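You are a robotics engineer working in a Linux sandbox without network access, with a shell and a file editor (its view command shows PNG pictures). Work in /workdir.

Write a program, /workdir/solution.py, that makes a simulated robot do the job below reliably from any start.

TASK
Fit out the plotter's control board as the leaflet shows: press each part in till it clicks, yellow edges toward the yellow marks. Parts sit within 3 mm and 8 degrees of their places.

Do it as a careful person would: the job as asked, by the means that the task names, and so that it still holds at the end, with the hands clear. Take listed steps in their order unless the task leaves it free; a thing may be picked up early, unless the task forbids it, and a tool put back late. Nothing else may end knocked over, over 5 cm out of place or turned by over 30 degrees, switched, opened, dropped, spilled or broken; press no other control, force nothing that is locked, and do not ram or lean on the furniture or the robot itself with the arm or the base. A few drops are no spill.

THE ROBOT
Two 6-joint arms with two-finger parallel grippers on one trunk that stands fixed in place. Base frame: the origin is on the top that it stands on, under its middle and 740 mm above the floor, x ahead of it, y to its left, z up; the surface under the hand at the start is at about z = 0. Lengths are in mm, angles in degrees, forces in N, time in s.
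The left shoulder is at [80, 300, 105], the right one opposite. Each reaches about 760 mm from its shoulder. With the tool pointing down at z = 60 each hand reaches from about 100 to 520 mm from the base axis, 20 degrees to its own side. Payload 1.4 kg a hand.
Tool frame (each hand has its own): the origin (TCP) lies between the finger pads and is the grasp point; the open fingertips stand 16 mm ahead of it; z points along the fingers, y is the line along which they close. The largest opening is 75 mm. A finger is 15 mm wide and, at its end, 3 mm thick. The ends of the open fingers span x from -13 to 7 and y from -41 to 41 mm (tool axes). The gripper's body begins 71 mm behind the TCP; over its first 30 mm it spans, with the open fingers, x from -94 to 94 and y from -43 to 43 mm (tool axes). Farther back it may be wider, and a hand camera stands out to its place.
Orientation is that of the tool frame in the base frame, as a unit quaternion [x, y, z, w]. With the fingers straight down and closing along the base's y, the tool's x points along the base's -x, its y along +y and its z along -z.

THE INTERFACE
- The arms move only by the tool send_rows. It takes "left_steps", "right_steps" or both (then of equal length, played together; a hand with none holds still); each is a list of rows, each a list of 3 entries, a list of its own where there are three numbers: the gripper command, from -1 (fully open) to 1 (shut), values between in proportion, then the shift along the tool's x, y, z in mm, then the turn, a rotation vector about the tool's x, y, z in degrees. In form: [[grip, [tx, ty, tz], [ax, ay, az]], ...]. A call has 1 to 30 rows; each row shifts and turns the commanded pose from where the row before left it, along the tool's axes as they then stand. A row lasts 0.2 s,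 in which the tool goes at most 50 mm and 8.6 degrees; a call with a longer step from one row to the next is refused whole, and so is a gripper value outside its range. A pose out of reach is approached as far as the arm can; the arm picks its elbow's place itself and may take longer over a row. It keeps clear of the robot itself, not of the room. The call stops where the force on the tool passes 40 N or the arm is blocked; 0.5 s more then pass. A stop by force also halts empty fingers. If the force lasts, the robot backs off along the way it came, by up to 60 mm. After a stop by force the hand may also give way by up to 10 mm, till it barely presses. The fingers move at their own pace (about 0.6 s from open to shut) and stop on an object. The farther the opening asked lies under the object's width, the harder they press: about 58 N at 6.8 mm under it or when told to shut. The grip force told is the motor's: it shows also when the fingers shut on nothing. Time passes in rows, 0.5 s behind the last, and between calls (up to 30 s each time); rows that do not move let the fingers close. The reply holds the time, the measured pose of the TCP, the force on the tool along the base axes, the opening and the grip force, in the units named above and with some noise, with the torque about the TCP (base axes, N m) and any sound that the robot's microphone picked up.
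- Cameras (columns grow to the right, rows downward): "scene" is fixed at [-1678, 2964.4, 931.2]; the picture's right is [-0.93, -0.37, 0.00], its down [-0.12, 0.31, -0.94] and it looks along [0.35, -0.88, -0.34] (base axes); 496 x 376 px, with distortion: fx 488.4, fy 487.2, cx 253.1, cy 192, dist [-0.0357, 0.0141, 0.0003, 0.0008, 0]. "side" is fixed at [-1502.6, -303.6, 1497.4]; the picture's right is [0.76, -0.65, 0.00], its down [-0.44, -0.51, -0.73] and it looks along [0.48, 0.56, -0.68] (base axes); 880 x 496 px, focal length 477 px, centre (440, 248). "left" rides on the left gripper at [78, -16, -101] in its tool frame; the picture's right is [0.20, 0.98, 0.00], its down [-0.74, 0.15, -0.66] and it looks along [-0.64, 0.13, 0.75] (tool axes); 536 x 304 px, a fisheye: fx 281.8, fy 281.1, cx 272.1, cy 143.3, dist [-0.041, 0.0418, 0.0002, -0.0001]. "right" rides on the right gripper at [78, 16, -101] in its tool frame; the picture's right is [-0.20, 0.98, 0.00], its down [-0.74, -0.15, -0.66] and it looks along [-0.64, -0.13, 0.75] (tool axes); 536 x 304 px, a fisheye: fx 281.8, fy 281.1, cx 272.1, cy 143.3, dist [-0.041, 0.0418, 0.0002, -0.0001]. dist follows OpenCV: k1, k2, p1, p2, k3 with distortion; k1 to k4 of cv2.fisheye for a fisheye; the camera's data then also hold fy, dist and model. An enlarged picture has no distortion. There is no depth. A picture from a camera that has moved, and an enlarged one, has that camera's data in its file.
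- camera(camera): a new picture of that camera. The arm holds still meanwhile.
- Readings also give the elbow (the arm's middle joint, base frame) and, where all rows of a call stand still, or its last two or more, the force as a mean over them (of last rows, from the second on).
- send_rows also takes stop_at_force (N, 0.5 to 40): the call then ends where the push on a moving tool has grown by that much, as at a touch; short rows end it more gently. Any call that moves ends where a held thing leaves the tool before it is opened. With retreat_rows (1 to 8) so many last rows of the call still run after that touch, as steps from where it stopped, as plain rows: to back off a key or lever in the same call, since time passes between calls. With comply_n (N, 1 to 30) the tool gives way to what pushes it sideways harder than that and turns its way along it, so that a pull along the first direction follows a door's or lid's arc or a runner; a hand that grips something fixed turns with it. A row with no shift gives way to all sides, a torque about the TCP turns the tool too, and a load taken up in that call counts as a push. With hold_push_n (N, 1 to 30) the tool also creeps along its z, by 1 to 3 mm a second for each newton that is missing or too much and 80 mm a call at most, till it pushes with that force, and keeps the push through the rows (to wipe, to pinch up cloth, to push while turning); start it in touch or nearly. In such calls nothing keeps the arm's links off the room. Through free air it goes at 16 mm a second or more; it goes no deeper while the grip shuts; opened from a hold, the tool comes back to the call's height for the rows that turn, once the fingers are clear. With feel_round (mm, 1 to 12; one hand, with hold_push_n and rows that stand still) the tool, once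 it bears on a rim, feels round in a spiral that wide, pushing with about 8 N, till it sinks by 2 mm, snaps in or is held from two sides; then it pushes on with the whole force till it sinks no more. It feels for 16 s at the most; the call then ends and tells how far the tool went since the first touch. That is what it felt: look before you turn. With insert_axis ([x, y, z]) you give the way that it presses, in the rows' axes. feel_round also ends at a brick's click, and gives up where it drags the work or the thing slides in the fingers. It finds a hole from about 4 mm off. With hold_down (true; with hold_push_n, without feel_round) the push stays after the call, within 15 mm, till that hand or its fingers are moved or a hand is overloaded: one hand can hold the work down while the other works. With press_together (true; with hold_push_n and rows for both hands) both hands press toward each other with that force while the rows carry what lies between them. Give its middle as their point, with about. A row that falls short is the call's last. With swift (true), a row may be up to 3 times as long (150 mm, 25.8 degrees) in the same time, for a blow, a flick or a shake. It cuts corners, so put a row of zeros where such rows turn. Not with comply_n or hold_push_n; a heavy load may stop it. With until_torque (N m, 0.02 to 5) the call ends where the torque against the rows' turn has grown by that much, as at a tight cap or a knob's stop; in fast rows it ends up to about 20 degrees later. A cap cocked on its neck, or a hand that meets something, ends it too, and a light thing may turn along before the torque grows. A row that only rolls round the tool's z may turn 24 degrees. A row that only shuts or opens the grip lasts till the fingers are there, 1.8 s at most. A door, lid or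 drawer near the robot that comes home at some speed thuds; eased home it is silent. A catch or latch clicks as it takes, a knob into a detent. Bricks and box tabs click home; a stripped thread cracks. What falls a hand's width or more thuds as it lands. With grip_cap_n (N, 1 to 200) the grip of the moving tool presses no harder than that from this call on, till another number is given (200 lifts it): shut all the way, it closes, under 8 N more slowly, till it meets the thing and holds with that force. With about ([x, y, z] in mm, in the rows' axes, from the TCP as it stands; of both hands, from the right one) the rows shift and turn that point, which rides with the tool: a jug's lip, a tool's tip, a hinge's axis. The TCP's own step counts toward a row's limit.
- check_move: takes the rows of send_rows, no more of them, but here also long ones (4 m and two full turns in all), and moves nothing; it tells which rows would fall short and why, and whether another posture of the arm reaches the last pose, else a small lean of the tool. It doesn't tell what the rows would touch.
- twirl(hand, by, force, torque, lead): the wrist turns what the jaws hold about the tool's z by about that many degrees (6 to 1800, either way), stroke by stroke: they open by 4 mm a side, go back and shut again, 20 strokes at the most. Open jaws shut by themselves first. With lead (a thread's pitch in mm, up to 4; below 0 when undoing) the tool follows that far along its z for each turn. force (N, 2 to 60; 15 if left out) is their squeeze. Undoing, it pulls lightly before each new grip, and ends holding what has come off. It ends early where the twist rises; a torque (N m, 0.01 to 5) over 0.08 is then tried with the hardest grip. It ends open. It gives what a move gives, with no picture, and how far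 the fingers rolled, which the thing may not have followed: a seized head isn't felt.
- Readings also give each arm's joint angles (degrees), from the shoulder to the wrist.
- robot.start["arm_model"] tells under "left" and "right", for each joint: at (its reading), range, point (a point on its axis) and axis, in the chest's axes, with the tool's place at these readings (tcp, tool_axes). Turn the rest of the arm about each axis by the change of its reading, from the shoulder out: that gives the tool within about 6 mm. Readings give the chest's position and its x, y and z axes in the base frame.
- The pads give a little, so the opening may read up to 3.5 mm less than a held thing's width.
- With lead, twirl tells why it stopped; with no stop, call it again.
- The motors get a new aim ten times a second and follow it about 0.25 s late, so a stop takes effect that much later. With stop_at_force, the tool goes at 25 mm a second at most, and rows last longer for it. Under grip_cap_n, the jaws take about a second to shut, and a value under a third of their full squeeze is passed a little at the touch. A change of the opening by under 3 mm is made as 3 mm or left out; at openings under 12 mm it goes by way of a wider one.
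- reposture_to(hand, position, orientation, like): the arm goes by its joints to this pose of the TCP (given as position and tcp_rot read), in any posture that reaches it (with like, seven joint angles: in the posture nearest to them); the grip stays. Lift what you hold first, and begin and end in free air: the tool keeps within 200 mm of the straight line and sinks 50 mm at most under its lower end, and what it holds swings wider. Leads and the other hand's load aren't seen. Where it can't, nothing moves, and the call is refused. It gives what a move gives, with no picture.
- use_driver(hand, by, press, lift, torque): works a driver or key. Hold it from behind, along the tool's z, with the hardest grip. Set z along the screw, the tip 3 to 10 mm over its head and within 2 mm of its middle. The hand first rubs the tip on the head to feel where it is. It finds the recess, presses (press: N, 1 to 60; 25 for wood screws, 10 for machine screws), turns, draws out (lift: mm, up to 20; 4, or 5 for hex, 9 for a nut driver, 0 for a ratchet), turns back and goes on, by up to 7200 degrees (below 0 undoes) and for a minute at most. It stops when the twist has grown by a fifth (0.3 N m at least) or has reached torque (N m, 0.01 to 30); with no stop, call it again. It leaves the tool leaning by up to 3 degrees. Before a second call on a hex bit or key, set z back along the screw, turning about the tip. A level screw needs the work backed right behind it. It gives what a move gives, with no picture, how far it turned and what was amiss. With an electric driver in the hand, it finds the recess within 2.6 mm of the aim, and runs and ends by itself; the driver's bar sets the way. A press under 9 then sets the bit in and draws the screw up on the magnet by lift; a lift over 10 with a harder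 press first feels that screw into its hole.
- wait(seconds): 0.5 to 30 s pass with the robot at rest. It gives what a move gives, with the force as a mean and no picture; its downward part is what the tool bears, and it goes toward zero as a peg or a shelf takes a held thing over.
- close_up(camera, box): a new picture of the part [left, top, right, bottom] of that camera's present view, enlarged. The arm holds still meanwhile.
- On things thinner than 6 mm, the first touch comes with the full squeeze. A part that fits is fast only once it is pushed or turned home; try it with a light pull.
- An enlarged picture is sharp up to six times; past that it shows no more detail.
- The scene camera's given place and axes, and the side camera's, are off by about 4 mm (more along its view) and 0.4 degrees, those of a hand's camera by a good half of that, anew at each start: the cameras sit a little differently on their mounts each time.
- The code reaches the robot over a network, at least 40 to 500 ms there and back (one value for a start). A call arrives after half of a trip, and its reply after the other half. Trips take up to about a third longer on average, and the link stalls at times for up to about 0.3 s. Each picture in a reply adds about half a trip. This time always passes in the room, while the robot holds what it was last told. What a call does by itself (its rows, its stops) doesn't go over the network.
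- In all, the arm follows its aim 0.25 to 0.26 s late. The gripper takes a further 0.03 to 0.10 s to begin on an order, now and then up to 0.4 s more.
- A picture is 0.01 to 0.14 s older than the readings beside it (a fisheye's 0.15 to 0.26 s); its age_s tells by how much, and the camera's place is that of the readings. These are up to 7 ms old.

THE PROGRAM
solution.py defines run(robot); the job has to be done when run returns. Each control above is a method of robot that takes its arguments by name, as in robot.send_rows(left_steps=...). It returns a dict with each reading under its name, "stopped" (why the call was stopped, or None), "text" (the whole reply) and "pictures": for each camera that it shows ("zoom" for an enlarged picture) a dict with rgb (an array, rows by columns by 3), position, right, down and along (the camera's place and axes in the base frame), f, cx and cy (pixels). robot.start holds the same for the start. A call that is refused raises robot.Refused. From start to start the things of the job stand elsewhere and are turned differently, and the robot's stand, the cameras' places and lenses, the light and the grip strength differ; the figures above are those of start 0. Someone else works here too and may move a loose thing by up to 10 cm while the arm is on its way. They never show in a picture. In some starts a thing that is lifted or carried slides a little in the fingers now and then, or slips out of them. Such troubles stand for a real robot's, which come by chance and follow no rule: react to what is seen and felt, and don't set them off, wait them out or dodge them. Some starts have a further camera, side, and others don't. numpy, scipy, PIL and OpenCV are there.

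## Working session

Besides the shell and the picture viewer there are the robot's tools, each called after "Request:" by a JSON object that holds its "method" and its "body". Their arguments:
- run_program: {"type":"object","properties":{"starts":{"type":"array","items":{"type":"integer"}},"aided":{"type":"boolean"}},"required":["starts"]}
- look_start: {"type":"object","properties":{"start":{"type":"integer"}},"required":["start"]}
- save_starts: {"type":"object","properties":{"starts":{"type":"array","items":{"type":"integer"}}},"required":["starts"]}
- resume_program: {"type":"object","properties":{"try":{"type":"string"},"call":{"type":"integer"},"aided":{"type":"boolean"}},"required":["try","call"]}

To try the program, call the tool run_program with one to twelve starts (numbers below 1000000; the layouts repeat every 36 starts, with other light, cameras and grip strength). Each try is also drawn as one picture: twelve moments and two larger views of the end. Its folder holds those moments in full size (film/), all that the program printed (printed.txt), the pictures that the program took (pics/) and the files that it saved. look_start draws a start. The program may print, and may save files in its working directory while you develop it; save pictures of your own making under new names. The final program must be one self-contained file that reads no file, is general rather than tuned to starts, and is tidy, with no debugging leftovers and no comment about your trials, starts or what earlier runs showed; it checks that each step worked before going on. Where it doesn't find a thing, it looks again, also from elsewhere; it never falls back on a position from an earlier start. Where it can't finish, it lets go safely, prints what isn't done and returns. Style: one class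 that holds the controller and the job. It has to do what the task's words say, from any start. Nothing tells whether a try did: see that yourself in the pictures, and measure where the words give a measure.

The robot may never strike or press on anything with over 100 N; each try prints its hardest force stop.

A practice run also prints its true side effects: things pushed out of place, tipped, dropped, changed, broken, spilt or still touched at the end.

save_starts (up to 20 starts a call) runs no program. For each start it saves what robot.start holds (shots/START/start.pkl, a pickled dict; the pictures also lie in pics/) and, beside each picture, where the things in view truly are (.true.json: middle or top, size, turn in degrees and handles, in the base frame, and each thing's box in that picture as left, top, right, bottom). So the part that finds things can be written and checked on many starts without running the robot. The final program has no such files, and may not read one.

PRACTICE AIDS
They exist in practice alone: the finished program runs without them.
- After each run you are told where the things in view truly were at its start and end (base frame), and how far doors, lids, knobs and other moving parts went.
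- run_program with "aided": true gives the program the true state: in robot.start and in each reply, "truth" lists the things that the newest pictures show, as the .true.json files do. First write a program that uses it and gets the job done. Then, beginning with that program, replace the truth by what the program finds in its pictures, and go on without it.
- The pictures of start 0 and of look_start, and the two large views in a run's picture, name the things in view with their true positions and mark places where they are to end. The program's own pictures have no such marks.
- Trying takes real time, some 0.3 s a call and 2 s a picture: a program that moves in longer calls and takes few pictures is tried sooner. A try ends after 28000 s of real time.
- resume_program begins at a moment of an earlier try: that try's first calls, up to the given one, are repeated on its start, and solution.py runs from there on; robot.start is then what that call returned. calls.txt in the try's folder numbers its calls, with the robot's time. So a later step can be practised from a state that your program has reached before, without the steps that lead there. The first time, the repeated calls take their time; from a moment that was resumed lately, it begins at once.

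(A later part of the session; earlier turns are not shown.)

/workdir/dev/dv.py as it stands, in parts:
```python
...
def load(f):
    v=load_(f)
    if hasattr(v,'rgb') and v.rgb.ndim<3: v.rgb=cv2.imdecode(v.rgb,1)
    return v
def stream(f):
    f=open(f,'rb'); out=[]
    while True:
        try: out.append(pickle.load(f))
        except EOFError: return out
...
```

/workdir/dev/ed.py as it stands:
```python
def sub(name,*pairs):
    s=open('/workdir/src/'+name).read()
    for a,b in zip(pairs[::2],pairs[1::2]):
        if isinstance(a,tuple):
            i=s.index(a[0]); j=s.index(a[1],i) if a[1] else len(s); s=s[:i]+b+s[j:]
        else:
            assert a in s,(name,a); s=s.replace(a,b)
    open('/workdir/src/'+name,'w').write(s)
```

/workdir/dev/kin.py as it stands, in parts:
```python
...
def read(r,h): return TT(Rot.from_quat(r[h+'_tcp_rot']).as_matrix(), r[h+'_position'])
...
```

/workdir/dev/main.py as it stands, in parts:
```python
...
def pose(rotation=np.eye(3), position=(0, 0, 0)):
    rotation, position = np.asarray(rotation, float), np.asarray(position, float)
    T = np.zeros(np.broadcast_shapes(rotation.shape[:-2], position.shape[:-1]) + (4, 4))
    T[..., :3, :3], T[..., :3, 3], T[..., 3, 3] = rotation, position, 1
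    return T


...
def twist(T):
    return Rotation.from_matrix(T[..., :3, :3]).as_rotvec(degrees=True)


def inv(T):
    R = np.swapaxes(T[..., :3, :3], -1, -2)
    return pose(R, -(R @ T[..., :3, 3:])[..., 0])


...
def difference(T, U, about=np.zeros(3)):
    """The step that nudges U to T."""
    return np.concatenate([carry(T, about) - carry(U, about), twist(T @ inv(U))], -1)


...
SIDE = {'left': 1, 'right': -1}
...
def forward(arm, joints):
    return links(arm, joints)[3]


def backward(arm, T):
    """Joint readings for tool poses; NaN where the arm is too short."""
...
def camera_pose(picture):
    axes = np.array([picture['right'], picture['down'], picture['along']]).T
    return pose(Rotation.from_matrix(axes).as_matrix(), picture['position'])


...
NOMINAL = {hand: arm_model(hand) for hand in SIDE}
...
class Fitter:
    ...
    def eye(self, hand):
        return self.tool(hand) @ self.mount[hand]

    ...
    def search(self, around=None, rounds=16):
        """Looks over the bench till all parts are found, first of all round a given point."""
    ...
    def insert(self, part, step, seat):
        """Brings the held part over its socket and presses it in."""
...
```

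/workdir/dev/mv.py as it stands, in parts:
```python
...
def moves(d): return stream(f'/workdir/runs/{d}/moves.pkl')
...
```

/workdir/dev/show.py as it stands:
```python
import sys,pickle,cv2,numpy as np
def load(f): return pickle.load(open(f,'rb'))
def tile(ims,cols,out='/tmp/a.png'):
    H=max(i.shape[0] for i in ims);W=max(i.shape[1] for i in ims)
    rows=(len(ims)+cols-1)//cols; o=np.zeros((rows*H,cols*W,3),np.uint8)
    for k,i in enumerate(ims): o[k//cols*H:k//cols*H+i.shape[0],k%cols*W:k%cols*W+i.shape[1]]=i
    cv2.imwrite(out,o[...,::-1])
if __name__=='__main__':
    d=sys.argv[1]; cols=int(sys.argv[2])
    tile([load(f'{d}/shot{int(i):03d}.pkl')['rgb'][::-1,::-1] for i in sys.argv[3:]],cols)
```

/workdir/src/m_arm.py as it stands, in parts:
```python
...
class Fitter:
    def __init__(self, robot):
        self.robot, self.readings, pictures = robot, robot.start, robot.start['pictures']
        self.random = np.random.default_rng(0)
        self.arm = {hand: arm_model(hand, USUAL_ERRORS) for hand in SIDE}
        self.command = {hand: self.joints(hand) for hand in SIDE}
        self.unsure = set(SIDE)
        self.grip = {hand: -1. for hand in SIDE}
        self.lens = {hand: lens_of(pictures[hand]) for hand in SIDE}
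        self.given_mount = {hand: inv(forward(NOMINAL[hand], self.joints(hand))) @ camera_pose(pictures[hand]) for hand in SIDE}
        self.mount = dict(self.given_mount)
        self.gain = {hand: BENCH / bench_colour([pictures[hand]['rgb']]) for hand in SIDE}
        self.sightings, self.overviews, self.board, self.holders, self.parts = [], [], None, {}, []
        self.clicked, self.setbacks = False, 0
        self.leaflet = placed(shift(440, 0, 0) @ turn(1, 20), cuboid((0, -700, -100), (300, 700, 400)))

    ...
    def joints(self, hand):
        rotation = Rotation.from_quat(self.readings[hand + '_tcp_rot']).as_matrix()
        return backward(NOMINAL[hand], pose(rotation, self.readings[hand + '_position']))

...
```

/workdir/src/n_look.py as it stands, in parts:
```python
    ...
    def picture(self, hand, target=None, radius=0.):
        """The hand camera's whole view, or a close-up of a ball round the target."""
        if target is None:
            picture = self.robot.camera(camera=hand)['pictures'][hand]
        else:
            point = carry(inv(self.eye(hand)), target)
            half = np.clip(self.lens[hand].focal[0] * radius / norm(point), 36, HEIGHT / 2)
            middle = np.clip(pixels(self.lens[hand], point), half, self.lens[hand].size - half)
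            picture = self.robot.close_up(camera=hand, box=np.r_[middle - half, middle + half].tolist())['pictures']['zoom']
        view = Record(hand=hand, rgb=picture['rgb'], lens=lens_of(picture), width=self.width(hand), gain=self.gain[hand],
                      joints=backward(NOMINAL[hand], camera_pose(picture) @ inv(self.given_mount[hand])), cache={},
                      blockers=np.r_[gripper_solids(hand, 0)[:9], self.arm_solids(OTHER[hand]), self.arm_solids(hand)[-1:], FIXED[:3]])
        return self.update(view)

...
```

```bash
cd /workdir; cat src/a_geom.py | sed -n 1,264p
```

```text
"""Fits the loose parts into the plotter's control board with two arms and their hand cameras.

Lengths are in mm and angles in degrees. Poses are 4 x 4 matrices.
"""
import heapq
import itertools
from collections import Counter
from contextlib import suppress
from functools import lru_cache, partial
from types import SimpleNamespace as Record

import cv2
import numpy as np
from scipy.optimize import least_squares
from scipy.spatial import ConvexHull
from scipy.spatial.transform import Rotation

# ---------------------------------------------------------------- poses

X, Y, Z = np.eye(3)


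def norm(v):
    return np.linalg.norm(v, axis=-1)


def unit(v):
    return v / (norm(v)[..., None] + 1e-12)


def pose(rotation=np.eye(3), position=(0, 0, 0)):
    rotation, position = np.asarray(rotation, float), np.asarray(position, float)
    T = np.zeros(np.broadcast_shapes(rotation.shape[:-2], position.shape[:-1]) + (4, 4))
    T[..., :3, :3], T[..., :3, 3], T[..., 3, 3] = rotation, position, 1
    return T


def shift(*position):
    return pose(position=position[0] if len(position) == 1 else position)


def turn(axis, angle):
    """Rotation about coordinate axis 0, 1 or 2."""
    a = np.radians(angle)
    i, j = (axis + 1) % 3, (axis + 2) % 3
    T = np.zeros(np.shape(a) + (4, 4))
    T[..., axis, axis] = T[..., 3, 3] = 1
    T[..., i, i] = T[..., j, j] = np.cos(a)
    T[..., j, i], T[..., i, j] = np.sin(a), -np.sin(a)
    return T


def spin(vector):
    return pose(Rotation.from_rotvec(vector, degrees=True).as_matrix())


def twist(T):
    return Rotation.from_matrix(T[..., :3, :3]).as_rotvec(degrees=True)


def inv(T):
    R = np.swapaxes(T[..., :3, :3], -1, -2)
    return pose(R, -(R @ T[..., :3, 3:])[..., 0])


def carry(T, points):
    """Points of a frame, seen from the frame that it stands in."""
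    if np.ndim(points) == 1:
        return T[..., :3, :3] @ points + T[..., :3, 3]
    return points @ np.swapaxes(T[..., :3, :3], -1, -2) + T[..., None, :3, 3]


def nudge(T, step, about):
    """T shifted by step[:3] and turned by step[3:] about one of its own points."""
    centre = carry(T, about)
    return shift(centre + step[:3]) @ spin(step[3:]) @ shift(-centre) @ T


def difference(T, U, about=np.zeros(3)):
    """The step that nudges U to T."""
    return np.concatenate([carry(T, about) - carry(U, about), twist(T @ inv(U))], -1)


def facing(direction):
    """A rotation whose z axis lies along direction."""
    z = unit(np.asarray(direction, float))
    x = unit(np.cross(Y if abs(z[1]) < .99 else X, z))
    return pose(np.array([x, np.cross(z, x), z]).T)


def directions(count):
    k = np.arange(count) + .5
    z, a = 1 - 2 * k / count, k * np.pi * (3 - 5 ** .5)
    return np.c_[np.sqrt(1 - z * z) * np.cos(a), np.sqrt(1 - z * z) * np.sin(a), z]


def grid(*axes):
    return np.stack(np.meshgrid(*axes, indexing='ij'), -1).reshape(-1, len(axes))


# ---------------------------------------------------------------- convex solids

FACES = 12


def solid(corners):
    """The outward planes of the convex hull of some corners."""
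    planes = np.unique(ConvexHull(corners).equations.round(5), axis=0)
    return np.resize(planes, (FACES, 4))


def cuboid(low, high):
    return np.resize(np.r_[np.c_[np.eye(3), -np.array(high)], np.c_[-np.eye(3), low]], (FACES, 4))


def placed(T, solids):
    return solids @ inv(T)


def gap(points, solids):
    """Distance of each point from the nearest solid; never too large, and negative inside."""
    flat = np.reshape(points, (-1, 3)).astype('f4')
    nearest = np.full(len(flat), 999, 'f4')
    for planes in np.asarray(solids, 'f4'):
        np.minimum(nearest, (planes[:, :3] @ flat.T + planes[:, 3:]).max(0), out=nearest)
    return nearest.reshape(np.shape(points)[:-1])


def hidden(eye, points, solids, margin=0.):
    """Which points have a solid between them and the eye."""
    behind = np.zeros(len(points), bool)
    for planes in solids:
        start, rate = planes[:, :3] @ eye + planes[:, 3] - margin, planes[:, :3] @ (points - eye).T + 1e-9
        t = -start[:, None] / rate
        enter, leave = np.where(rate < 0, t, 0).max(0), np.where(rate > 0, t, 1).min(0)
        behind |= np.maximum(enter, 0) < np.minimum(leave, 1)
    return behind


# ---------------------------------------------------------------- the robot

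SIDE = {'left': 1, 'right': -1}
OTHER = {'left': 'right', 'right': 'left'}
LOW = np.array([-148., -88, 2, -88, 2, -118])
HIGH = np.array([173., 118, 175, 88, 178, 118])
STIFFNESS = np.array([24.4, 24.4, 24.4, 3.05, 3.05, 3.05])
FLANGE = pose([[0, 0, 1], [0, 1, 0], [-1, 0, 0]], (166.3, 0, -44))
OPEN = 75.
TIP = 15.6


def arm_model(hand, errors=np.zeros(14)):
    """An arm with given errors: its joints' offsets, the give of three joints under load, and its base's shift and tilt."""
    return Record(hand=hand, side=SIDE[hand], errors=errors,
                  base=shift(errors[9:12] + (60, 300 * SIDE[hand], 105)) @ spin([*errors[12:], 0]))


def misreading(arm, joints):
    """How far the joints truly stand from their readings."""
    lean, fore, pitch = np.moveaxis(np.radians(np.cumsum(joints[..., 1:4], -1) - (0, 107, 90)), -1, 0)
    loads = np.cumsum([1.3 * np.cos(pitch), 4.3 * np.cos(fore), 7.1 * np.sin(lean)], 0)[::-1]
    return arm.errors[:6] + np.moveaxis(loads, 0, -1) * arm.errors[6:9] @ np.eye(6)[1:4]


def links(arm, joints):
    """Frames of the upper arm, forearm, wrist and tool."""
    s, q = arm.side, np.moveaxis(joints + misreading(arm, joints), -1, 0)
    upper = arm.base @ turn(2, -s * q[0]) @ shift(20, 0, 0) @ turn(1, q[1])
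    fore = upper @ shift(0, 0, 264) @ turn(1, q[2] - 90)
    wrist = fore @ shift(245, 0, 60) @ turn(1, q[3])
    tool = wrist @ shift(74, 0, 0) @ turn(2, s * (q[4] - 90)) @ turn(0, -s * q[5]) @ FLANGE
    return upper, fore, wrist, tool


def forward(arm, joints):
    return links(arm, joints)[3]


def backward(arm, T):
    """Joint readings for tool poses; NaN where the arm is too short."""
    s, flange = arm.side, inv(arm.base) @ T @ inv(FLANGE)
    x, y, z = np.moveaxis(flange[..., :3, 3], -1, 0)
    heading = np.degrees(np.arctan2(y, x))
    M = turn(2, -heading) @ flange
    yaw = np.degrees(np.arcsin(np.clip(M[..., 1, 0], -1, 1)))
    pitch = np.arctan2(-M[..., 2, 0], M[..., 0, 0])
    pitch += 2 * np.pi * (pitch < -1.75)
    roll = np.degrees(np.arctan2(-M[..., 1, 2], M[..., 1, 1]))
    r, z = np.hypot(x, y) - 20 - 74 * np.cos(pitch), z + 74 * np.sin(pitch)
    cosine = (264 ** 2 + r * r + z * z - 245 ** 2 - 60 ** 2) / (2 * 264 * np.hypot(r, z))
    lean = np.arctan2(r, z) - np.arccos(np.where(np.abs(cosine) > 1, np.nan, cosine))
    fore = np.arctan2(264 * np.cos(lean) - z, r - 264 * np.sin(lean)) + np.arctan2(60, 245)
    lean, fore, pitch = np.degrees([lean, fore, pitch])
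    true = np.stack([-s * heading, lean, fore - lean + 90, pitch - fore, 90 + s * yaw, -s * roll], -1)
    return true - misreading(arm, true - misreading(arm, true - arm.errors[:6]))


def slack(arm, joints):
    """How far the joints are from their limits; negative out of reach."""
    error = misreading(arm, joints)
    return np.nan_to_num(np.minimum(joints + np.minimum(error, 0) - LOW, HIGH - joints - np.maximum(error, 0)).min(-1), nan=-99)


def jacobian(arm, joints):
    """For each joint, how the fingertips shift with one degree of it."""
    tips = carry(forward(arm, joints[..., None, :] + .01 * np.eye(7, 6)), 10 * Z)
    return (tips[..., :6, :] - tips[..., 6:, :]) / .01


def strength(arm, joints, direction=Z):
    """How hard the fingertips can push along a line before the soft joints give too far."""
    rates = jacobian(arm, joints)
    give = rates @ direction / STIFFNESS
    return np.minimum(np.minimum(13.5 / np.abs(give).max(-1), 120 / norm((give[..., None] * rates).sum(-2))), 35)


def paced(arm, start, goal, speed):
    """Rows along a straight line of joint angles, none longer than speed."""
    tools = forward(arm, np.linspace(start, goal, 21))
    steps = inv(tools[:-1]) @ tools[1:]
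    count = int(20 * max(norm(steps[:, :3, 3]).max() / speed, norm(twist(steps)).max() / 8)) + 1
    return np.linspace(start, goal, count + 1)[1:]


FINGER = [(15.6, -5, 2.9), (-12, -27.5, 7.8), (-31, -52, 15.8), (-56, -96, 27), (-66, -96, 27)]


def finger_corners(width, sections):
    """Corners of a finger between sections given as z, rear x and thickness."""
    return np.array([(x, width / 2 + y, z) for z, rear, thick in sections for x in (6.8, rear) for y in (0, thick)])


@lru_cache(None)
def gripper_solids(hand, width):
    fingers = [solid(finger_corners(width, FINGER[k:k + 2]) * (1, s, 1)) for k in range(4) for s in (1, -1)]
    y = -18 * SIDE[hand]
    body = [cuboid((-96, -43, -92), (13, 43, -64)), cuboid((-96, -31, -170), (-13, 31, -92)),
            cuboid((-13, y - 12, -132), (80, y + 12, -110)), cuboid((72, y - 20, -138), (112, y + 20, -96))]
    return np.array(fingers + body)


@lru_cache(None)
def finger_points(width):
    """Points on both fingers, closest together at their ends."""
    z = np.r_[TIP:4:-2, 4:-16:-4, -16:-67:-10]
    rear, thick = (np.interp(-z, [-f[0] for f in FINGER], [f[k] for f in FINGER]) for k in (1, 2))
    points = np.array([(x, width / 2 + y, z[i]) for i in range(len(z))
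                       for x in np.linspace(6.8, rear[i], 6) for y in (0, thick[i])])
    return np.r_[points, points * (1, -1, 1)]


@lru_cache(None)
def body_points(hand):
    y = -18 * SIDE[hand]
    return np.r_[grid(np.linspace(-96, 13, 5), (-43, 0, 43), (-64, -92)), grid((-96, -13), (-31, 31), (-115, -150)),
                 grid((20, 50), (y,), (-120,)), grid((72, 112), (y - 20, y + 20), (-96, -138))]


def arm_points(arm, joints):
    """Points along the middle of the arm's links."""
    upper, fore, wrist, tool = links(arm, joints)
    along = np.linspace(0, 1, 6)[:, None]
    return np.concatenate([carry(upper, along * (0, 0, 264)), carry(fore, along * (205, 0, 0) + (40, 0, 60)),
                           carry(wrist, along[::5] * (74, 0, 0)), carry(tool, np.array([(-44., 0, -125)]))], -2)
```

```bash
cd /workdir; cat dev/dv.py; cat > /tmp/m1.py <<'EOF'
import sys; sys.path.insert(0,'/workdir/dev')
from dv import *
d=sys.argv[1]; a,b=int(sys.argv[2]),int(sys.argv[3]); hand=sys.argv[4]
np.set_printoptions(precision=2,suppress=True,linewidth=200)
for c,name,k,r,cmd in stream(f'/workdir/runs/{d}/moves.pkl'):
    if a<=c<=b:
        R=Rotation.from_quat(r[hand+'_tcp_rot']).as_matrix()
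        j=backward(NOMINAL[hand],pose(R,r[hand+'_position']))
        print(c,name,len(k.get(hand+'_steps',[])),'pos',r[hand+'_position'],'j',j,'prevcmd',cmd[hand],r[hand+'_force'])
EOF
python3 /tmp/m1.py 036_start4 22 56 left
```

```text
import os
os.environ['OMP_NUM_THREADS']='1'
import sys,time,glob,pickle,json
from main import *
from show import tile,load as load_
def load(f):
    v=load_(f)
    if hasattr(v,'rgb') and v.rgb.ndim<3: v.rgb=cv2.imdecode(v.rgb,1)
    return v
def stream(f):
    f=open(f,'rb'); out=[]
    while True:
        try: out.append(pickle.load(f))
        except EOFError: return out
def SH(k): return board_shape() if k=='board' else part_shape(k)
cv2.setNumThreads(1)
np.set_printoptions(suppress=True,precision=2,linewidth=170)
def views(d,gain=True):
    V=[load(f) for f in sorted(glob.glob(f'/workdir/runs/{d}/view*.pkl'))]
    for h in SIDE:
        if V and not hasattr(V[0],'gain'): g=BENCH/bench_colour([v.rgb for v in V if v.hand==h])
        else: continue
        for v in V:
            if v.hand==h: v.gain_=g
    for v in V:
        if hasattr(v,'gain_'): v.gain=v.gain_
    return V
def draw(v,items,scale=1.,label=None,r=1.):
    im=cv2.resize(v.rgb,None,fx=scale,fy=scale,interpolation=cv2.INTER_CUBIC if scale>=1 else cv2.INTER_AREA)
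    for sh,T in items:
        o=seen_outline(sh,T,v)
        for u in (project(v,carry(T,o.point))+.5)*scale-.5: cv2.circle(im,tuple((u*16).astype(int).tolist()),int(16*r),(255,0,255),-1,cv2.LINE_AA,4)
    im=np.ascontiguousarray(im[::-1,::-1])
    if label is not None: cv2.putText(im,str(label),(3,16),0,.5,(255,255,0),1,cv2.LINE_AA)
    return im
def views16(d):
    V=views(d)
    for v in V:
        v.eye=shift(0,0,6)@v.eye; v.tool=shift(0,0,6)@v.tool; v.blockers=placed(shift(0,0,6),v.blockers)
    return V
D16=[os.path.basename(os.path.dirname(f)) for f in sorted(glob.glob('/workdir/runs/016_*/final.pkl'))]
def restore(d,name):
    st=load(f'/workdir/runs/{d}/start.pkl'); f=Fitter(Record(start=st)); vars(f).update(load(f'/workdir/runs/{d}/{name}'))
    for p in f.parts: p.shape=part_shape(p.kind)
    return f
22 send_rows 3 pos [281.9, 295.1, 69.1] j [-10.54  -7.56 124.64  64.21  89.25  79.45] prevcmd [-10.48  -8.7  121.    69.36  89.21  79.45] [-1.3, -1.1, -0.2]
25 send_rows 3 pos [282.0, 295.3, 58.5] j [-10.98  -6.3  126.18  62.02  88.72  79.  ] prevcmd [-10.59  -7.24 124.85  64.27  89.46  79.86] [-0.3, -2.1, 1.1]
26 send_rows 2 pos [281.3, 295.1, 58.6] j [-10.71  -6.36 126.15  62.21  89.06  79.11] prevcmd [-11.02  -5.95 126.42  61.9   88.46  78.82] [0.8, 1.0, -1.3]
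27 send_rows 2 pos [281.3, 295.2, 58.9] j [-10.98  -6.36 126.14  62.28  88.75  79.16] prevcmd [-10.69  -6.71 125.83  62.38  89.05  79.33] [-0.8, -0.7, -0.3]
28 send_rows 2 pos [283.1, 295.1, 59.8] j [-10.72  -6.68 126.12  61.91  88.94  79.27] prevcmd [-10.97  -6.75 125.75  62.38  88.56  79.33] [0.2, 0.4, -1.1]
29 send_rows 2 pos [282.9, 295.3, 60.0] j [-10.94  -6.62 126.08  62.03  88.72  79.2 ] prevcmd [-10.69  -6.9  125.6   61.99  89.05  79.33] [-0.2, -0.2, 0.0]
32 send_rows 2 pos [280.8, 294.9, 58.8] j [-10.89  -6.27 126.09  62.4   88.78  78.93] prevcmd [-10.97  -6.08 125.46  62.38  88.56  78.91] [-1.4, -0.2, 0.1]
33 send_rows 2 pos [282.4, 295.7, 58.5] j [-11.    -6.16 126.04  62.08  88.81  79.14] prevcmd [-10.88  -5.83 125.76  62.54  88.89  79.05] [-1.1, -0.6, -0.1]
34 send_rows 2 pos [281.9, 295.3, 58.7] j [-10.97  -6.21 126.06  62.21  88.75  79.17] prevcmd [-11.06  -5.83 125.65  62.07  88.89  79.36] [-0.1, -0.2, -1.0]
35 send_rows 2 pos [282.5, 295.1, 59.6] j [-10.89  -6.15 125.79  62.41  88.74  79.24] prevcmd [-10.78  -6.59 125.59  62.46  88.89  79.36] [0.1, 0.2, -1.0]
36 send_rows 2 pos [283.1, 296.3, 59.6] j [-11.13  -6.2  125.82  62.2   88.78  79.01] prevcmd [-10.72  -6.66 125.42  62.51  88.89  79.36] [2.2, 0.0, 1.4]
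39 send_rows 2 pos [281.8, 295.2, 59.2] j [-10.92  -6.49 126.16  62.13  88.78  79.06] prevcmd [-11.06  -6.8  126.23  62.07  88.89  78.94] [2.1, 0.5, -0.1]
40 send_rows 2 pos [281.8, 295.5, 59.0] j [-10.93  -6.4  126.12  62.15  88.88  79.06] prevcmd [-10.79  -6.85 126.42  62.07  88.7   79.11] [-1.6, -0.2, 0.6]
41 send_rows 2 pos [281.8, 295.5, 59.0] j [-10.93  -6.4  126.12  62.15  88.88  79.06] prevcmd [-11.13  -6.08 125.82  62.07  88.7   79.11] [-1.4, -0.7, -0.8]
42 send_rows 2 pos [281.6, 295.4, 58.8] j [-11.13  -6.25 126.1   62.24  88.59  79.09] prevcmd [-11.24  -6.08 125.77  62.07  88.51  79.11] [-1.7, -0.9, -1.7]
43 send_rows 2 pos [282.4, 296.1, 58.6] j [-11.1   -6.15 126.01  62.11  88.81  79.05] prevcmd [-11.35  -6.08 125.63  62.07  88.31  79.11] [0.2, -0.1, -1.3]
46 send_rows 2 pos [282.5, 295.3, 59.6] j [-10.89  -6.6  126.14  62.01  88.81  79.1 ] prevcmd [-10.85  -6.71 125.5   61.96  89.    79.11] [2.1, 1.2, 0.6]
47 send_rows 2 pos [282.7, 294.2, 59.5] j [-10.65  -6.47 126.07  62.04  88.74  79.17] prevcmd [-10.55  -6.79 126.09  62.22  88.84  79.49] [-1.0, 0.4, -0.2]
48 send_rows 2 pos [282.3, 295.5, 59.6] j [-11.01  -6.6  126.16  62.08  88.75  79.3 ] prevcmd [-10.41  -6.02 125.79  62.35  88.84  79.59] [-0.7, -0.5, 0.8]
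49 send_rows 2 pos [280.5, 295.2, 56.9] j [-10.68  -5.82 126.09  62.35  89.18  79.14] prevcmd [-10.89  -5.89 125.75  62.45  89.07  79.59] [-0.2, -1.4, -1.3]
50 send_rows 2 pos [283.2, 294.7, 59.3] j [-10.7   -6.42 126.05  61.91  88.81  79.12] prevcmd [-10.61  -5.63 125.63  62.51  89.23  78.98] [0.7, 0.6, -0.4]
53 send_rows 3 pos [283.0, 294.9, 56.7] j [-10.76  -6.29 126.55  61.28  88.81  79.06] prevcmd [-10.89  -6.65 125.57  61.95  88.58  78.98] [0.5, 0.3, 3.6]
54 send_rows 2 pos [282.5, 295.6, 56.4] j [-10.77  -6.33 126.61  61.3   89.07  79.05] prevcmd [-10.82  -5.93 127.43  60.53  88.72  79.04] [-0.7, 0.2, 6.1]
```

```bash
cd /workdir; cat > /tmp/m2.py <<'EOF'
import sys; sys.path.insert(0,'/workdir/dev')
from dv import *
d=sys.argv[1]; hand=sys.argv[2]
np.set_printoptions(precision=2,suppress=True,linewidth=200)
M_=stream(f'/workdir/runs/{d}/moves.pkl')
for i in map(int,sys.argv[3:]):
    v=load(f'/workdir/runs/{d}/view{i:03d}.pkl')
    c,name,k,r,cmd=[m for m in M_ if m[0]<v.call][-1]
    R=Rotation.from_quat(r[v.hand+'_tcp_rot']).as_matrix()
    j=backward(NOMINAL[v.hand],pose(R,r[v.hand+'_position']))
    print(i,v.hand,v.call,c,'dj',v.joints-j,'dpos',difference(forward(NOMINAL[v.hand],v.joints),forward(NOMINAL[v.hand],j)), r[v.hand+'_joint angles'] if v.hand+'_joint angles' in r else '',j)
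EOF
python3 /tmp/m2.py 036_start4 left 4 5 6 8 10 12 14 16 18; python3 /tmp/m2.py 036_start12 left 4 5 6 8 10 12 14 16 18
```

```text
4 left 23 22 dj [-0.41 -0.22  0.11  0.1   0.01 -0.45] dpos [-1.16  1.46  0.31  0.   -0.01 -0.04] [-10.6, -7.6, 0.0, 124.7, 64.2, 89.2, 79.4] [-10.54  -7.56 124.64  64.21  89.25  79.45]
5 right 24 22 dj [ 0.01 -0.04 -0.26  0.34 -0.    0.05] dpos [-0.03  0.43  1.   -0.02  0.05 -0.01] [81.8, 0.9, 0.0, 132.7, -22.6, 103.9, 71.8] [ 81.74   0.94 132.76 -22.65 103.91  71.75]
6 left 30 29 dj [-0.46 -0.12  0.09  0.07  0.1  -0.42] dpos [-1.04  1.93 -0.    0.08  0.05  0.03] [-10.9, -6.6, 0.0, 126.1, 62.0, 88.7, 79.2] [-10.94  -6.62 126.08  62.03  88.72  79.2 ]
8 left 37 36 dj [-0.44 -0.19  0.1   0.07  0.1  -0.39] dpos [-1.01  1.84  0.19  0.09 -0.01  0.04] [-11.1, -6.2, 0.0, 125.9, 62.1, 88.8, 79.1] [-11.13  -6.2  125.82  62.2   88.78  79.01]
10 left 44 43 dj [-0.34 -0.17  0.15  0.01  0.1  -0.37] dpos [-1.    1.47 -0.05  0.09 -0.01 -0.03] [-11.0, -6.2, 0.0, 126.1, 62.0, 88.8, 79.0] [-11.1   -6.15 126.01  62.11  88.81  79.05]
12 left 51 50 dj [-0.52 -0.11  0.07  0.15  0.02 -0.51] dpos [-1.31  1.9   0.11 -0.01  0.11  0.01] [-10.8, -6.4, 0.0, 126.1, 61.9, 88.7, 79.0] [-10.7   -6.42 126.05  61.91  88.81  79.12]
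14 left 55 54 dj [-0.41 -0.11  0.1   0.07  0.07 -0.42] dpos [-1.04  1.65 -0.06  0.05  0.06 -0.01] [-10.7, -6.3, 0.0, 126.6, 61.3, 89.1, 79.1] [-10.77  -6.33 126.61  61.3   89.07  79.05]
16 left 64 63 dj [-0.47 -0.06  0.09  0.    0.07 -0.53] dpos [-0.85  1.93 -0.19  0.05  0.03 -0.07] [-10.9, -6.1, 0.0, 125.8, 62.4, 89.1, 79.2] [-10.86  -6.1  125.78  62.47  89.09  79.29]
18 left 71 70 dj [-0.39 -0.13  0.02  0.18  0.07 -0.42] dpos [-1.08  1.56  0.36  0.04  0.07 -0.04] [-10.8, -6.0, 0.0, 126.0, 62.1, 89.0, 79.0] [-10.79  -6.06 126.05  62.11  89.    79.03]
4 left 19 17 dj [-0.3  -0.02  0.08  0.03 -0.05 -0.32] dpos [-0.19  1.19 -0.24 -0.03 -0.05  0.01] [-6.4, -5.8, 0.0, 101.0, 82.0, 64.4, 19.1] [ -6.39  -5.77 101.01  81.98  64.37  19.12]
5 left 21 20 dj [1.02 0.06 0.18 0.84 0.33 1.42] dpos [-2.34  1.17 -0.82  0.12 -0.14  0.06] [88.7, -30.4, 0.0, 118.4, 80.9, 132.6, -83.2] [ 88.71 -30.34 118.39  80.89 132.6  -83.24]
6 left 23 22 dj [ 0.27 -0.03  0.39  0.07 -0.08  0.53] dpos [-1.93 -0.11 -1.01  0.1  -0.01  0.09] [36.7, 8.3, 0.0, 114.7, 81.2, 136.6, -51.0] [ 36.76   8.26 114.76  81.2  136.61 -50.96]
8 left 27 26 dj [-0.05 -0.12  0.01  0.13 -0.08 -0.16] dpos [-0.44 -0.18  0.2  -0.05 -0.03 -0.12] [-19.1, -30.1, 0.0, 132.4, 68.3, 80.6, -34.1] [-19.15 -30.08 132.4   68.31  80.68 -34.01]
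10 right 35 34 dj [ 0.06  0.49 -1.12  0.6   0.05 -0.06] dpos [-0.1   1.15  0.9   0.01 -0.08  0.06] [73.6, 59.8, 0.0, 40.5, 37.1, 89.3, -1.6] [73.63 59.62 40.91 36.85 89.37 -1.57]
12 right 70 69 dj [ 0.04  0.09 -0.11 -0.16  0.    0.05] dpos [ 0.58  0.38  0.29  0.04 -0.13  0.02] [11.3, 4.9, 0.0, 112.1, 23.0, 29.1, 80.3] [ 11.28   4.89 112.11  23.08  29.16  80.32]
14 left 75 74 dj [ 0.21 -0.63  0.52  0.23  0.28 -0.15] dpos [-2.54  0.74 -0.31  0.1  -0.04  0.07] [33.0, -6.2, 0.0, 143.9, -49.7, 47.6, -46.9] [ 33.04  -6.25 143.86 -49.63  47.45 -46.95]
16 left 89 88 dj [ 0.17 -0.61  0.53  0.24  0.16 -0.18] dpos [-2.62  0.9  -0.23  0.13 -0.05 -0.01] [37.1, -1.1, 0.0, 138.9, -51.2, 52.1, -46.6] [ 37.09  -1.07 138.9  -51.15  52.11 -46.61]
18 right 95 94 dj [ 0.16 -0.38  0.29 -0.49  0.05  0.43] dpos [-0.8   0.65  1.15  0.11 -0.2  -0.09] [23.8, 12.5, 0.0, 72.0, 79.9, 34.1, -91.3] [ 23.84  12.65  71.93  80.    34.08 -91.48]
```

```bash
cd /workdir; cat src/c_view.py; cat > /tmp/m3.py <<'EOF'
import sys; sys.path.insert(0,'/workdir/dev')
from dv import *
np.set_printoptions(precision=2,suppress=True,linewidth=200)
for n in (4,12,6,16):
    d=f'036_start{n}'
    st=load(f'/workdir/runs/{d}/start.pkl'); f=Fitter(Record(start=st)); old=load(f'/workdir/dev/states/{n}.pkl')
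    M_=stream(f'/workdir/runs/{d}/moves.pkl')
    for h in SIDE:
        ms=[]
        for i in range(40):
            v=load(f'/workdir/runs/{d}/view{i:03d}.pkl')
            if v.hand!=h: continue
            c,name,k,r,cmd=[m for m in M_ if m[0]<v.call][-1]
            T=pose(Rotation.from_quat(r[h+'_tcp_rot']).as_matrix(),r[h+'_position'])
            ms.append((inv(T)@forward(NOMINAL[h],v.joints)@old['given_mount'][h])[:3,3])
        print(n,h,'now',f.given_mount[h][:3,3],'old',old['given_mount'][h][:3,3],'later',np.median(ms,0),np.std(ms,0),'pic',st['pictures'][h]['position'],st[h+'_position'])
EOF
python3 /tmp/m3.py
```

```text
# ---------------------------------------------------------------- pictures

WIDTH, HEIGHT = 536, 304


def camera_pose(picture):
    axes = np.array([picture['right'], picture['down'], picture['along']]).T
    return pose(Rotation.from_matrix(axes).as_matrix(), picture['position'])


def lens_of(picture):
    return Record(focal=np.array([picture['f'], picture.get('fy', picture['f'])]), bend=picture.get('dist'),
                  centre=np.array([picture['cx'], picture['cy']]) - .5, size=np.array(picture['rgb'].shape[1::-1]))


def pixels(lens, points):
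    """Where points given in the camera's frame fall in the picture."""
    if lens.bend is None:
        return lens.focal * points[..., :2] / np.maximum(points[..., 2:], 1) + lens.centre
    out = norm(points[..., :2]) + 1e-9
    angle = np.arctan2(out, points[..., 2])
    bent = angle * (1 + angle ** 2 * np.polyval(lens.bend[::-1], angle ** 2))
    return lens.focal * (bent / out)[..., None] * points[..., :2] + lens.centre


def project(view, points):
    return pixels(view.lens, carry(inv(view.eye), points))


def within(lens, uv, border=0):
    return ((uv >= border) & (uv <= lens.size - 1 - border)).all(-1)


def sample(image, uv):
    """The picture's values at pixels given as rows by columns by 2."""
    uv = uv.astype('f4')
    return cv2.remap(image, uv[..., 0], uv[..., 1], cv2.INTER_LINEAR, borderMode=cv2.BORDER_REPLICATE)
4 left now [ 79.35 -15.55 -99.89] old [ 79.35 -15.55 -99.89] later [ 77.71 -14.59 -99.88] [0.28 0.2  0.15] pic [318.  280.9 211.5] [395.1, 296.0, 109.8]
4 right now [  78.75   15.82 -101.22] old [  78.75   15.82 -101.22] later [  78.21   16.73 -101.26] [0.1  0.17 0.17] pic [ 321.9 -280.8  224. ] [398.2, -295.8, 120.8]
12 left now [ 79.31 -15.9  -99.92] old [ 79.31 -15.9  -99.92] later [  77.63  -16.5  -100.2 ] [1.02 0.92 0.78] pic [319.5 280.5 227.1] [397.2, 295.6, 125.8]
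12 right now [  78.85   16.08 -101.35] old [  78.85   16.08 -101.35] later [  77.92   16.35 -101.07] [0.55 0.31 0.22] pic [ 321.9 -281.4  229.6] [398.8, -296.4, 126.6]
6 left now [ 76.44 -15.5  -99.85] old [ 76.44 -15.5  -99.85] later [ 78.4  -15.02 -99.86] [0.92 0.5  0.25] pic [162.5 480.3 204.2] [238.2, 495.9, 103.8]
6 right now [  77.78   16.54 -101.23] old [  77.78   16.54 -101.23] later [  77.61   16.43 -100.62] [0.16 0.08 0.11] pic [ 322.1 -281.2  224. ] [397.2, -296.0, 120.5]
16 left now [  76.88  -16.7  -100.08] old [  76.88  -16.7  -100.08] later [ 77.33 -16.54 -99.57] [0.78 0.38 0.42] pic [321.6 279.7 217.2] [396.8, 296.1, 115.8]
16 right now [  77.97   16.36 -101.21] old [  77.97   16.36 -101.21] later [  78.89   16.49 -100.69] [0.12 0.12 0.15] pic [ 321.9 -280.1  225.2] [396.7, -296.3, 121.6]
```

```bash
cd /workdir; cat > /tmp/m4.py <<'EOF'
import sys; sys.path.insert(0,'/workdir/dev')
from dv import *
np.set_printoptions(precision=2,suppress=True,linewidth=200)
for n in (4,12,6,0):
    d=f'036_start{n}'
    old=load(f'/workdir/dev/states/{n}.pkl')
    M_=stream(f'/workdir/runs/{d}/moves.pkl')
    V=[load_(f) for f in sorted(glob.glob(f'/workdir/runs/{d}/view*.pkl'))]
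    for h in SIDE:
        A=[];b=[];tw=[];T_=[]
        for v in V:
            if v.hand!=h: continue
            c,name,k,r,cmd=[m for m in M_ if m[0]<v.call][-1]
            T=pose(Rotation.from_quat(r[h+'_tcp_rot']).as_matrix(),r[h+'_position'])
            E=forward(NOMINAL[h],v.joints)@old['given_mount'][h]
            if not np.isfinite(E).all(): continue
            A.append(np.c_[T[:3,:3],np.eye(3)]); b.append(E[:3,3]-T[:3,3]); tw.append(twist(inv(T@old['given_mount'][h])@E)); T_.append(T)
        A=np.concatenate(A); b=np.concatenate(b)
        x=np.linalg.lstsq(A,b,rcond=None)[0]; x0=np.linalg.lstsq(A[:,:3],b,rcond=None)[0]
        print(n,h,len(b)//3,'m,e',x,'res',(A@x-b).reshape(-1,3).std(0),'only m',x0,(A[:,:3]@x0-b).reshape(-1,3).std(0),'tw',np.mean(tw,0),np.std(tw,0))
EOF
python3 /tmp/m4.py
```

```text
4 left 258 m,e [  78.16  -16.21 -100.55   -1.63    0.42   -0.64] res [0.16 0.19 0.16] only m [  77.83  -15.01 -100.14] [0.73 0.5  0.33] tw [-0.07  0.04 -0.03] [0.05 0.05 0.06]
4 right 234 m,e [  78.14   16.18 -100.63   -0.43   -0.18    0.66] res [0.15 0.19 0.15] only m [  78.1    16.64 -101.2 ] [0.19 0.26 0.23] tw [0.02 0.01 0.04] [0.05 0.05 0.05]
12 left 186 m,e [  78.19  -16.2  -100.62   -1.37    0.55   -0.67] res [0.2  0.22 0.2 ] only m [  78.28  -16.04 -100.55] [0.24 0.25 0.2 ] tw [ 0.06 -0.1  -0.01] [0.07 0.07 0.07]
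12 right 165 m,e [  78.16   16.24 -100.53   -0.37   -0.19    0.68] res [0.21 0.23 0.21] only m [  78.2    16.46 -101.14] [0.29 0.34 0.24] tw [-0.06  0.04 -0.03] [0.06 0.07 0.08]
6 left 65 m,e [  78.2   -16.26 -100.61    1.49    0.49   -0.63] res [0.18 0.14 0.19] only m [  78.44  -15.54 -100.38] [0.48 0.47 0.35] tw [-0.08 -0.03 -0.01] [0.05 0.06 0.05]
6 right 69 m,e [  78.17   16.2  -100.47    0.15    0.29    0.69] res [0.22 0.16 0.16] only m [  77.97   16.26 -100.57] [0.25 0.17 0.24] tw [-0.03 -0.05 -0.03] [0.06 0.06 0.04]
0 left 203 m,e [  78.17  -16.22 -100.6     0.41   -1.34   -0.6 ] res [0.19 0.2  0.2 ] only m [ 77.6  -16.15 -99.75] [0.37 0.44 0.44] tw [0.07 0.05 0.02] [0.05 0.05 0.05]
0 right 181 m,e [  78.18   16.16 -100.57    0.34   -0.17    0.62] res [0.18 0.19 0.21] only m [  78.01   16.05 -100.96] [0.25 0.28 0.23] tw [-0.07 -0.01 -0.03] [0.05 0.04 0.05]
```

```bash
cd /workdir/dev; python3 - <<'EOF'
from ed import sub
sub('n_look.py',"joints=backward(NOMINAL[hand], camera_pose(picture) @ inv(self.given_mount[hand])), cache={},","joints=self.joints(hand), cache={},")
sub('m_arm.py',"""        self.given_mount = {hand: inv(forward(NOMINAL[hand], self.joints(hand))) @ camera_pose(pictures[hand]) for hand in SIDE}
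        self.mount = dict(self.given_mount)
""","""        self.mount = {hand: inv(forward(NOMINAL[hand], self.joints(hand))) @ camera_pose(pictures[hand]) for hand in SIDE}
""")
EOF
grep -n given_mount ../src/*.py; cd ../runs; grep -n -B14 -A6 push_home 036_start4/log.txt | cut -c1-160 | head -90
```

```text
345-[1454 c1498 v438]     bear [ -0.   -0.  -12.8] [-2.6 -1.7 -3.9] [0.6, 2.7, 11.6]
346-[1456 c1502 v440]     fit b 0.83 0.86 p 0.69 rel [0.4 0.6 5.4] [ 0.7 -0.2 -0.3] held [ 0. -0. -0.] F [-1.3, -3.3, 1.7]
347-[1465 c1511 v442]     fit b 0.85 0.85 p 0.72 rel [ 0.5 -1.5  7.4] [-0.4 -0.8 -0. ] held [ 0.1 -0.1  0.1] F [1.1, 0.0, 0.2]
348-[1471 c1518 v444]     fit b 0.84 0.85 p 0.68 rel [ 0.3 -0.8  7.3] [-0.2 -0.  -0.1] held [-0.   0.  -0.1] F [0.8, 1.0, 0.5]
349-[1477 c1525 v446]     fit b 0.84 0.85 p 0.72 rel [ 1.6 -2.1  6.2] [-0.3 -1.4  0.2] held [0.1 0.  0.1] F [-2.5, -6.0, -0.9]
350-[1483 c1532 v448]     fit b 0.84 0.86 p 0.69 rel [-0.1 -1.2  6.4] [-0.5  0.6 -0.2] held [ 0.3 -0.1 -0.7] F [2.3, 4.1, 1.5]
351-[1486 c1536 v450]     fit b 0.84 0.85 p 0.70 rel [ 0.2 -0.9  5.8] [0.3 0.1 0.3] held [-0.2  0.1  0.4] F [2.4, 4.4, 6.7]
352-[1489 c1538 v450]     bear [ -0.   -0.  -12.6] [-1.8 -1.6 -4. ] [1.0, 2.2, 11.0]
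353-[1491 c1542 v452]     fit b 0.85 0.85 p 0.68 rel [ 0.2 -0.5  5.3] [0.6 0.4 0.2] held [-0.  0.  0.] F [-1.8, -3.5, 1.3]
354-[1500 c1551 v454]     fit b 0.85 0.85 p 0.68 rel [ 0.3 -1.6  6.2] [-0.2 -0.   0.1] held [ 0.  -0.1  0.1] F [1.8, 5.1, 2.5]
355-[1506 c1558 v456]     fit b 0.85 0.85 p 0.70 rel [ 0.7 -0.4 12.8] [ 0.  -0.5 -0.1] held [ 0. -0.  0.] F [-0.8, -1.9, 0.0]
356-[1510 c1562 v458]     fit b 0.83 0.84 p 0.66 rel [ 0.4 -0.3  5. ] [ 0.2  0.4 -0. ] held [ 0.   0.1 -0.1] F [2.4, 3.5, 7.3]
357-[1513 c1564 v458]     bear [ -0.   -0.  -12.5] [-2.  -1.9 -5.5] [-0.5, -1.1, 10.9]
358-[1514 c1568 v460]     fit b 0.82 0.85 p 0.69 rel [ 0.4 -0.1  3.2] [ 0.5  0.3 -0.2] held [0. 0. 0.] F [-1.0, -2.8, 1.5]
359:[1520 c1573 v461]   push_home 3.4
360-[1533 c1579 v461]     pokes left 177
361-[1547 c1588 v462]     bear [ -0.  -0. -14.] [-1.7 -1.2 -1.3] [0.1, 0.2, 12.2]
362-[1548 c1589 v462]     bear [ -0.  -0. -22.] [-4.5 -0.1 -2.9] [0.5, -0.3, 20.5]
363-[1550 c1590 v462]     bear [ -0.  -0. -29.] [-7.2 -0.1 -6.8] [2.0, 0.8, 24.7]
364-[1551 c1591 v462]     bear [ -0.  -0. -35.] [-7.3  0.2 -7.3] [1.5, -0.7, 29.6]
365-[1557 c1596 v464]   confirm 3 True fit 0.74 col 0.45 yel 42 sh 0.88 n309 d[-5  2 -2] tilt 13 yaw -90.0
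--
379-[1599 c1629 v472]     inspect fit 0.64 col 0.57 yel 25 sh 1.00 n329 [ 0.   0.6  0.6 -0.1  2.3  0.4] y2.5
380-[1599 c1629 v472] STEP 4 stepper cpu 161 real 1932
381-[1599 c1629 v472]   insert right stepper down -0.68 str 14
382-[1603 c1632 v473]     inspect fit 0.62 col 0.64 yel 24 sh 0.99 n327 [-0.2 -0.  -0.1  0.4 -1.7  0.2] y2.5
383-[1607 c1634 v473]     watch 2 d 270 el 0.85 own el 0.25 cos -0.18
384-[1608 c1637 v475]     fit b 0.84 0.87 p 0.70 rel [ 1.5  2.7 23. ] [ 0.1  2.7 -0.2] held [ 0.2  0.  -1. ] F [-2.8, -3.9, -0.6]
385-[1616 c1644 v477]     fit b 0.83 0.87 p 0.70 rel [-2.4  0.2 10. ] [ 0.3  0.1 -0.4] held [-0.   0.   0.1] F [1.1, 2.2, 0.5]
386-[1622 c1651 v479]     fit b 0.85 0.87 p 0.67 rel [ 0.2 -2.8  6.2] [-0.4 -0.5  0. ] held [0. 0. 0.] F [2.2, 4.2, 0.7]
387-[1628 c1658 v481]     fit b 0.84 0.87 p 0.69 rel [-0.7 -0.2  9.7] [-0.  -0.1  0. ] held [ 0. -0. -0.] F [1.9, 2.9, 0.3]
388-[1634 c1665 v483]     fit b 0.64 0.87 p 0.54 rel [-0.4 -1.2  9.8] [-0.1  0.7 -0.1] held [-0.9 -0.2  1.5] F [0.4, 1.7, -0.1]
389-[1638 c1669 v485]     fit b 0.84 0.87 p 0.70 rel [0.2 0.9 5.8] [-0.1 -0.3  0.4] held [ 0.9  0.3 -1.7] F [-0.4, -0.3, 5.4]
390-[1641 c1671 v485]     bear [ -0.  -0. -14.] [-2.4 -2.  -4.3] [-1.0, -1.3, 11.1]
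391-[1643 c1672 v485]     bear [ -0.   -0.  -14.7] [-2.6 -1.7 -6.7] [0.4, 0.5, 12.8]
392-[1645 c1676 v487]     fit b 0.83 0.87 p 0.70 rel [0.3 0.1 2.9] [-0.3 -0.8  0.7] held [ 0.1  0.  -0.1] F [-2.2, -3.3, 1.2]
393:[1650 c1681 v488]   push_home 2.8
394-[1661 c1687 v488]     pokes left 199
395-[1680 c1700 v489]     bear [ -0.  -0. -14.] [-5.2 -0.7 -2.2] [0.0, 1.6, 11.0]
396-[1681 c1701 v489]     bear [ -0.  -0. -22.] [-5.6 -0.5 -2.8] [-1.4, 0.3, 20.9]
397-[1682 c1702 v489]     bear [ -0.  -0. -29.] [-8.   0.2 -6.5] [1.9, 0.0, 26.0]
398-[1684 c1703 v489]     bear [ -0.  -0. -35.] [-8.5 -0.  -7.7] [2.4, -0.3, 31.1]
399-[1689 c1708 v491]   confirm 4 True fit 0.71 col 0.66 yel 38 sh 0.37 n148 d[-5  2 -2] tilt 14 yaw -90.0
```

```bash
cd /workdir/runs; cat > /tmp/s1.py <<'EOF'
import re,sys,glob
for f in sorted(glob.glob(sys.argv[1]+'*/log.txt')):
    L=open(f).read().split('\n'); kind=None; out=[]
    for i,l in enumerate(L):
        if ' insert ' in l: kind=' '.join(l.split('insert ')[1].split()[1:]).replace('down ','').replace('str ','')
        if 'push_home' in l: kind+=' PH'
        if '>>' in l and 'heard' in l:
            nxt=L[i+1]; m=re.search(r'bear \[.*?(-[\d.]+)\s*\] \[',nxt)
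            out.append(f"{kind}:{l.split('heard:')[1].strip()[:14]}@{m.group(1) if m else nxt.split()[3]}")
        if ' confirm ' in l: out.append('<'+l.split('confirm ')[1].split(' fit')[0]+' '+l.split(' d[')[-1].split('yaw')[0].split(']')[-1].strip()+'>')
    print(f[:12],' '.join(out))
EOF
python3 /tmp/s1.py 036
```

```text
036_start0/l controller -1.00 35:snap@-22. <0 True tilt 1> display -0.97 35:snap@-22. <1 True tilt 1> stepper -0.99 35:snap@-35. stepper -0.99 35:pop@confirm <None True tilt 180> stepper -0.96 29:snap@-22. <2 True tilt 0> stepper -0.96 33:snap@-22. <3 True tilt 2> stepper -0.97 35:snap@-22. <4 True tilt 1> fuse -0.96 35:snap@-22. <5 True tilt 0> relay -0.97 34:snap@-22. <6 True tilt 0> motor plug -1.00 35:snap@-22. <7 True tilt 0> motor plug -0.97 35:snap@-22. <8 True tilt 0> motor plug -0.97 35:snap@-22. <9 True tilt 0>
036_start12/ controller -0.87 18:snap@-18.1 <0 True tilt 1> display -0.97 25:snap@-22. <1 True tilt 0> display -0.97 25:thud | stopped@SETBACK stepper -0.91 21 PH:snap@-14. <2 True tilt 1> stepper -0.86 19:snap@-19.5 <3 True tilt 1> stepper -0.88 24:snap@-22. <4 True tilt 0> fuse -0.97 31:snap@-22. <5 True tilt 0> relay -1.00 35:snap@-22. <6 True tilt 0> motor plug -1.00 35:snap@-22. <7 True tilt 1> motor plug -0.97 35:snap@-22. <8 True tilt 0> power plug -0.97 35:snap@-22. <10 True tilt 0> knob -1.00 35:snap@-22. <11 True tilt 0>
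036_start13/ controller -1.00 35:snap@-22. <0 True tilt 0> display -1.00 35:snap@-22. <1 True tilt 0> stepper -0.96 35:snap@-22. <2 True tilt 1> stepper -0.97 34:snap@-22. <3 True tilt 1> stepper -0.98 35:snap@-22. <4 True tilt 0> stepper -0.98 35:thud@inspect
036_start16/ controller -0.88 35:snap@-22. <0 True tilt 1>
036_start4/l controller -1.00 35:snap@-35. <0 True tilt 0> display -1.00 35:snap@-22. <1 True tilt 0> stepper -1.00 35:snap@-22. <2 True tilt 0> <3 True tilt 13> <4 True tilt 14>
036_start6/l controller -1.00 35:snap@-29. <0 True tilt 0> display -1.00 35:snap@-22. <1 True tilt 1> stepper -0.84 19:snap@-20. <2 True tilt 1>
036_start7/l 
036_start9/l controller -1.00 35:snap@-22. <0 True tilt 1> display -1.00 35:snap@-22. <1 True tilt 1> stepper -1.00 35:snap@-22. <2 True tilt 4> stepper -0.99 35 PH:snap@-14. <3 True tilt 1> stepper -0.96 35:snap@-22. <4 True tilt 3> fuse -0.96 35:snap@-22. <5 True tilt 0> relay -0.96 35:snap@-22. <6 True tilt 1> motor plug -0.86 22:snap@-21.9 <7 True tilt 0>
```

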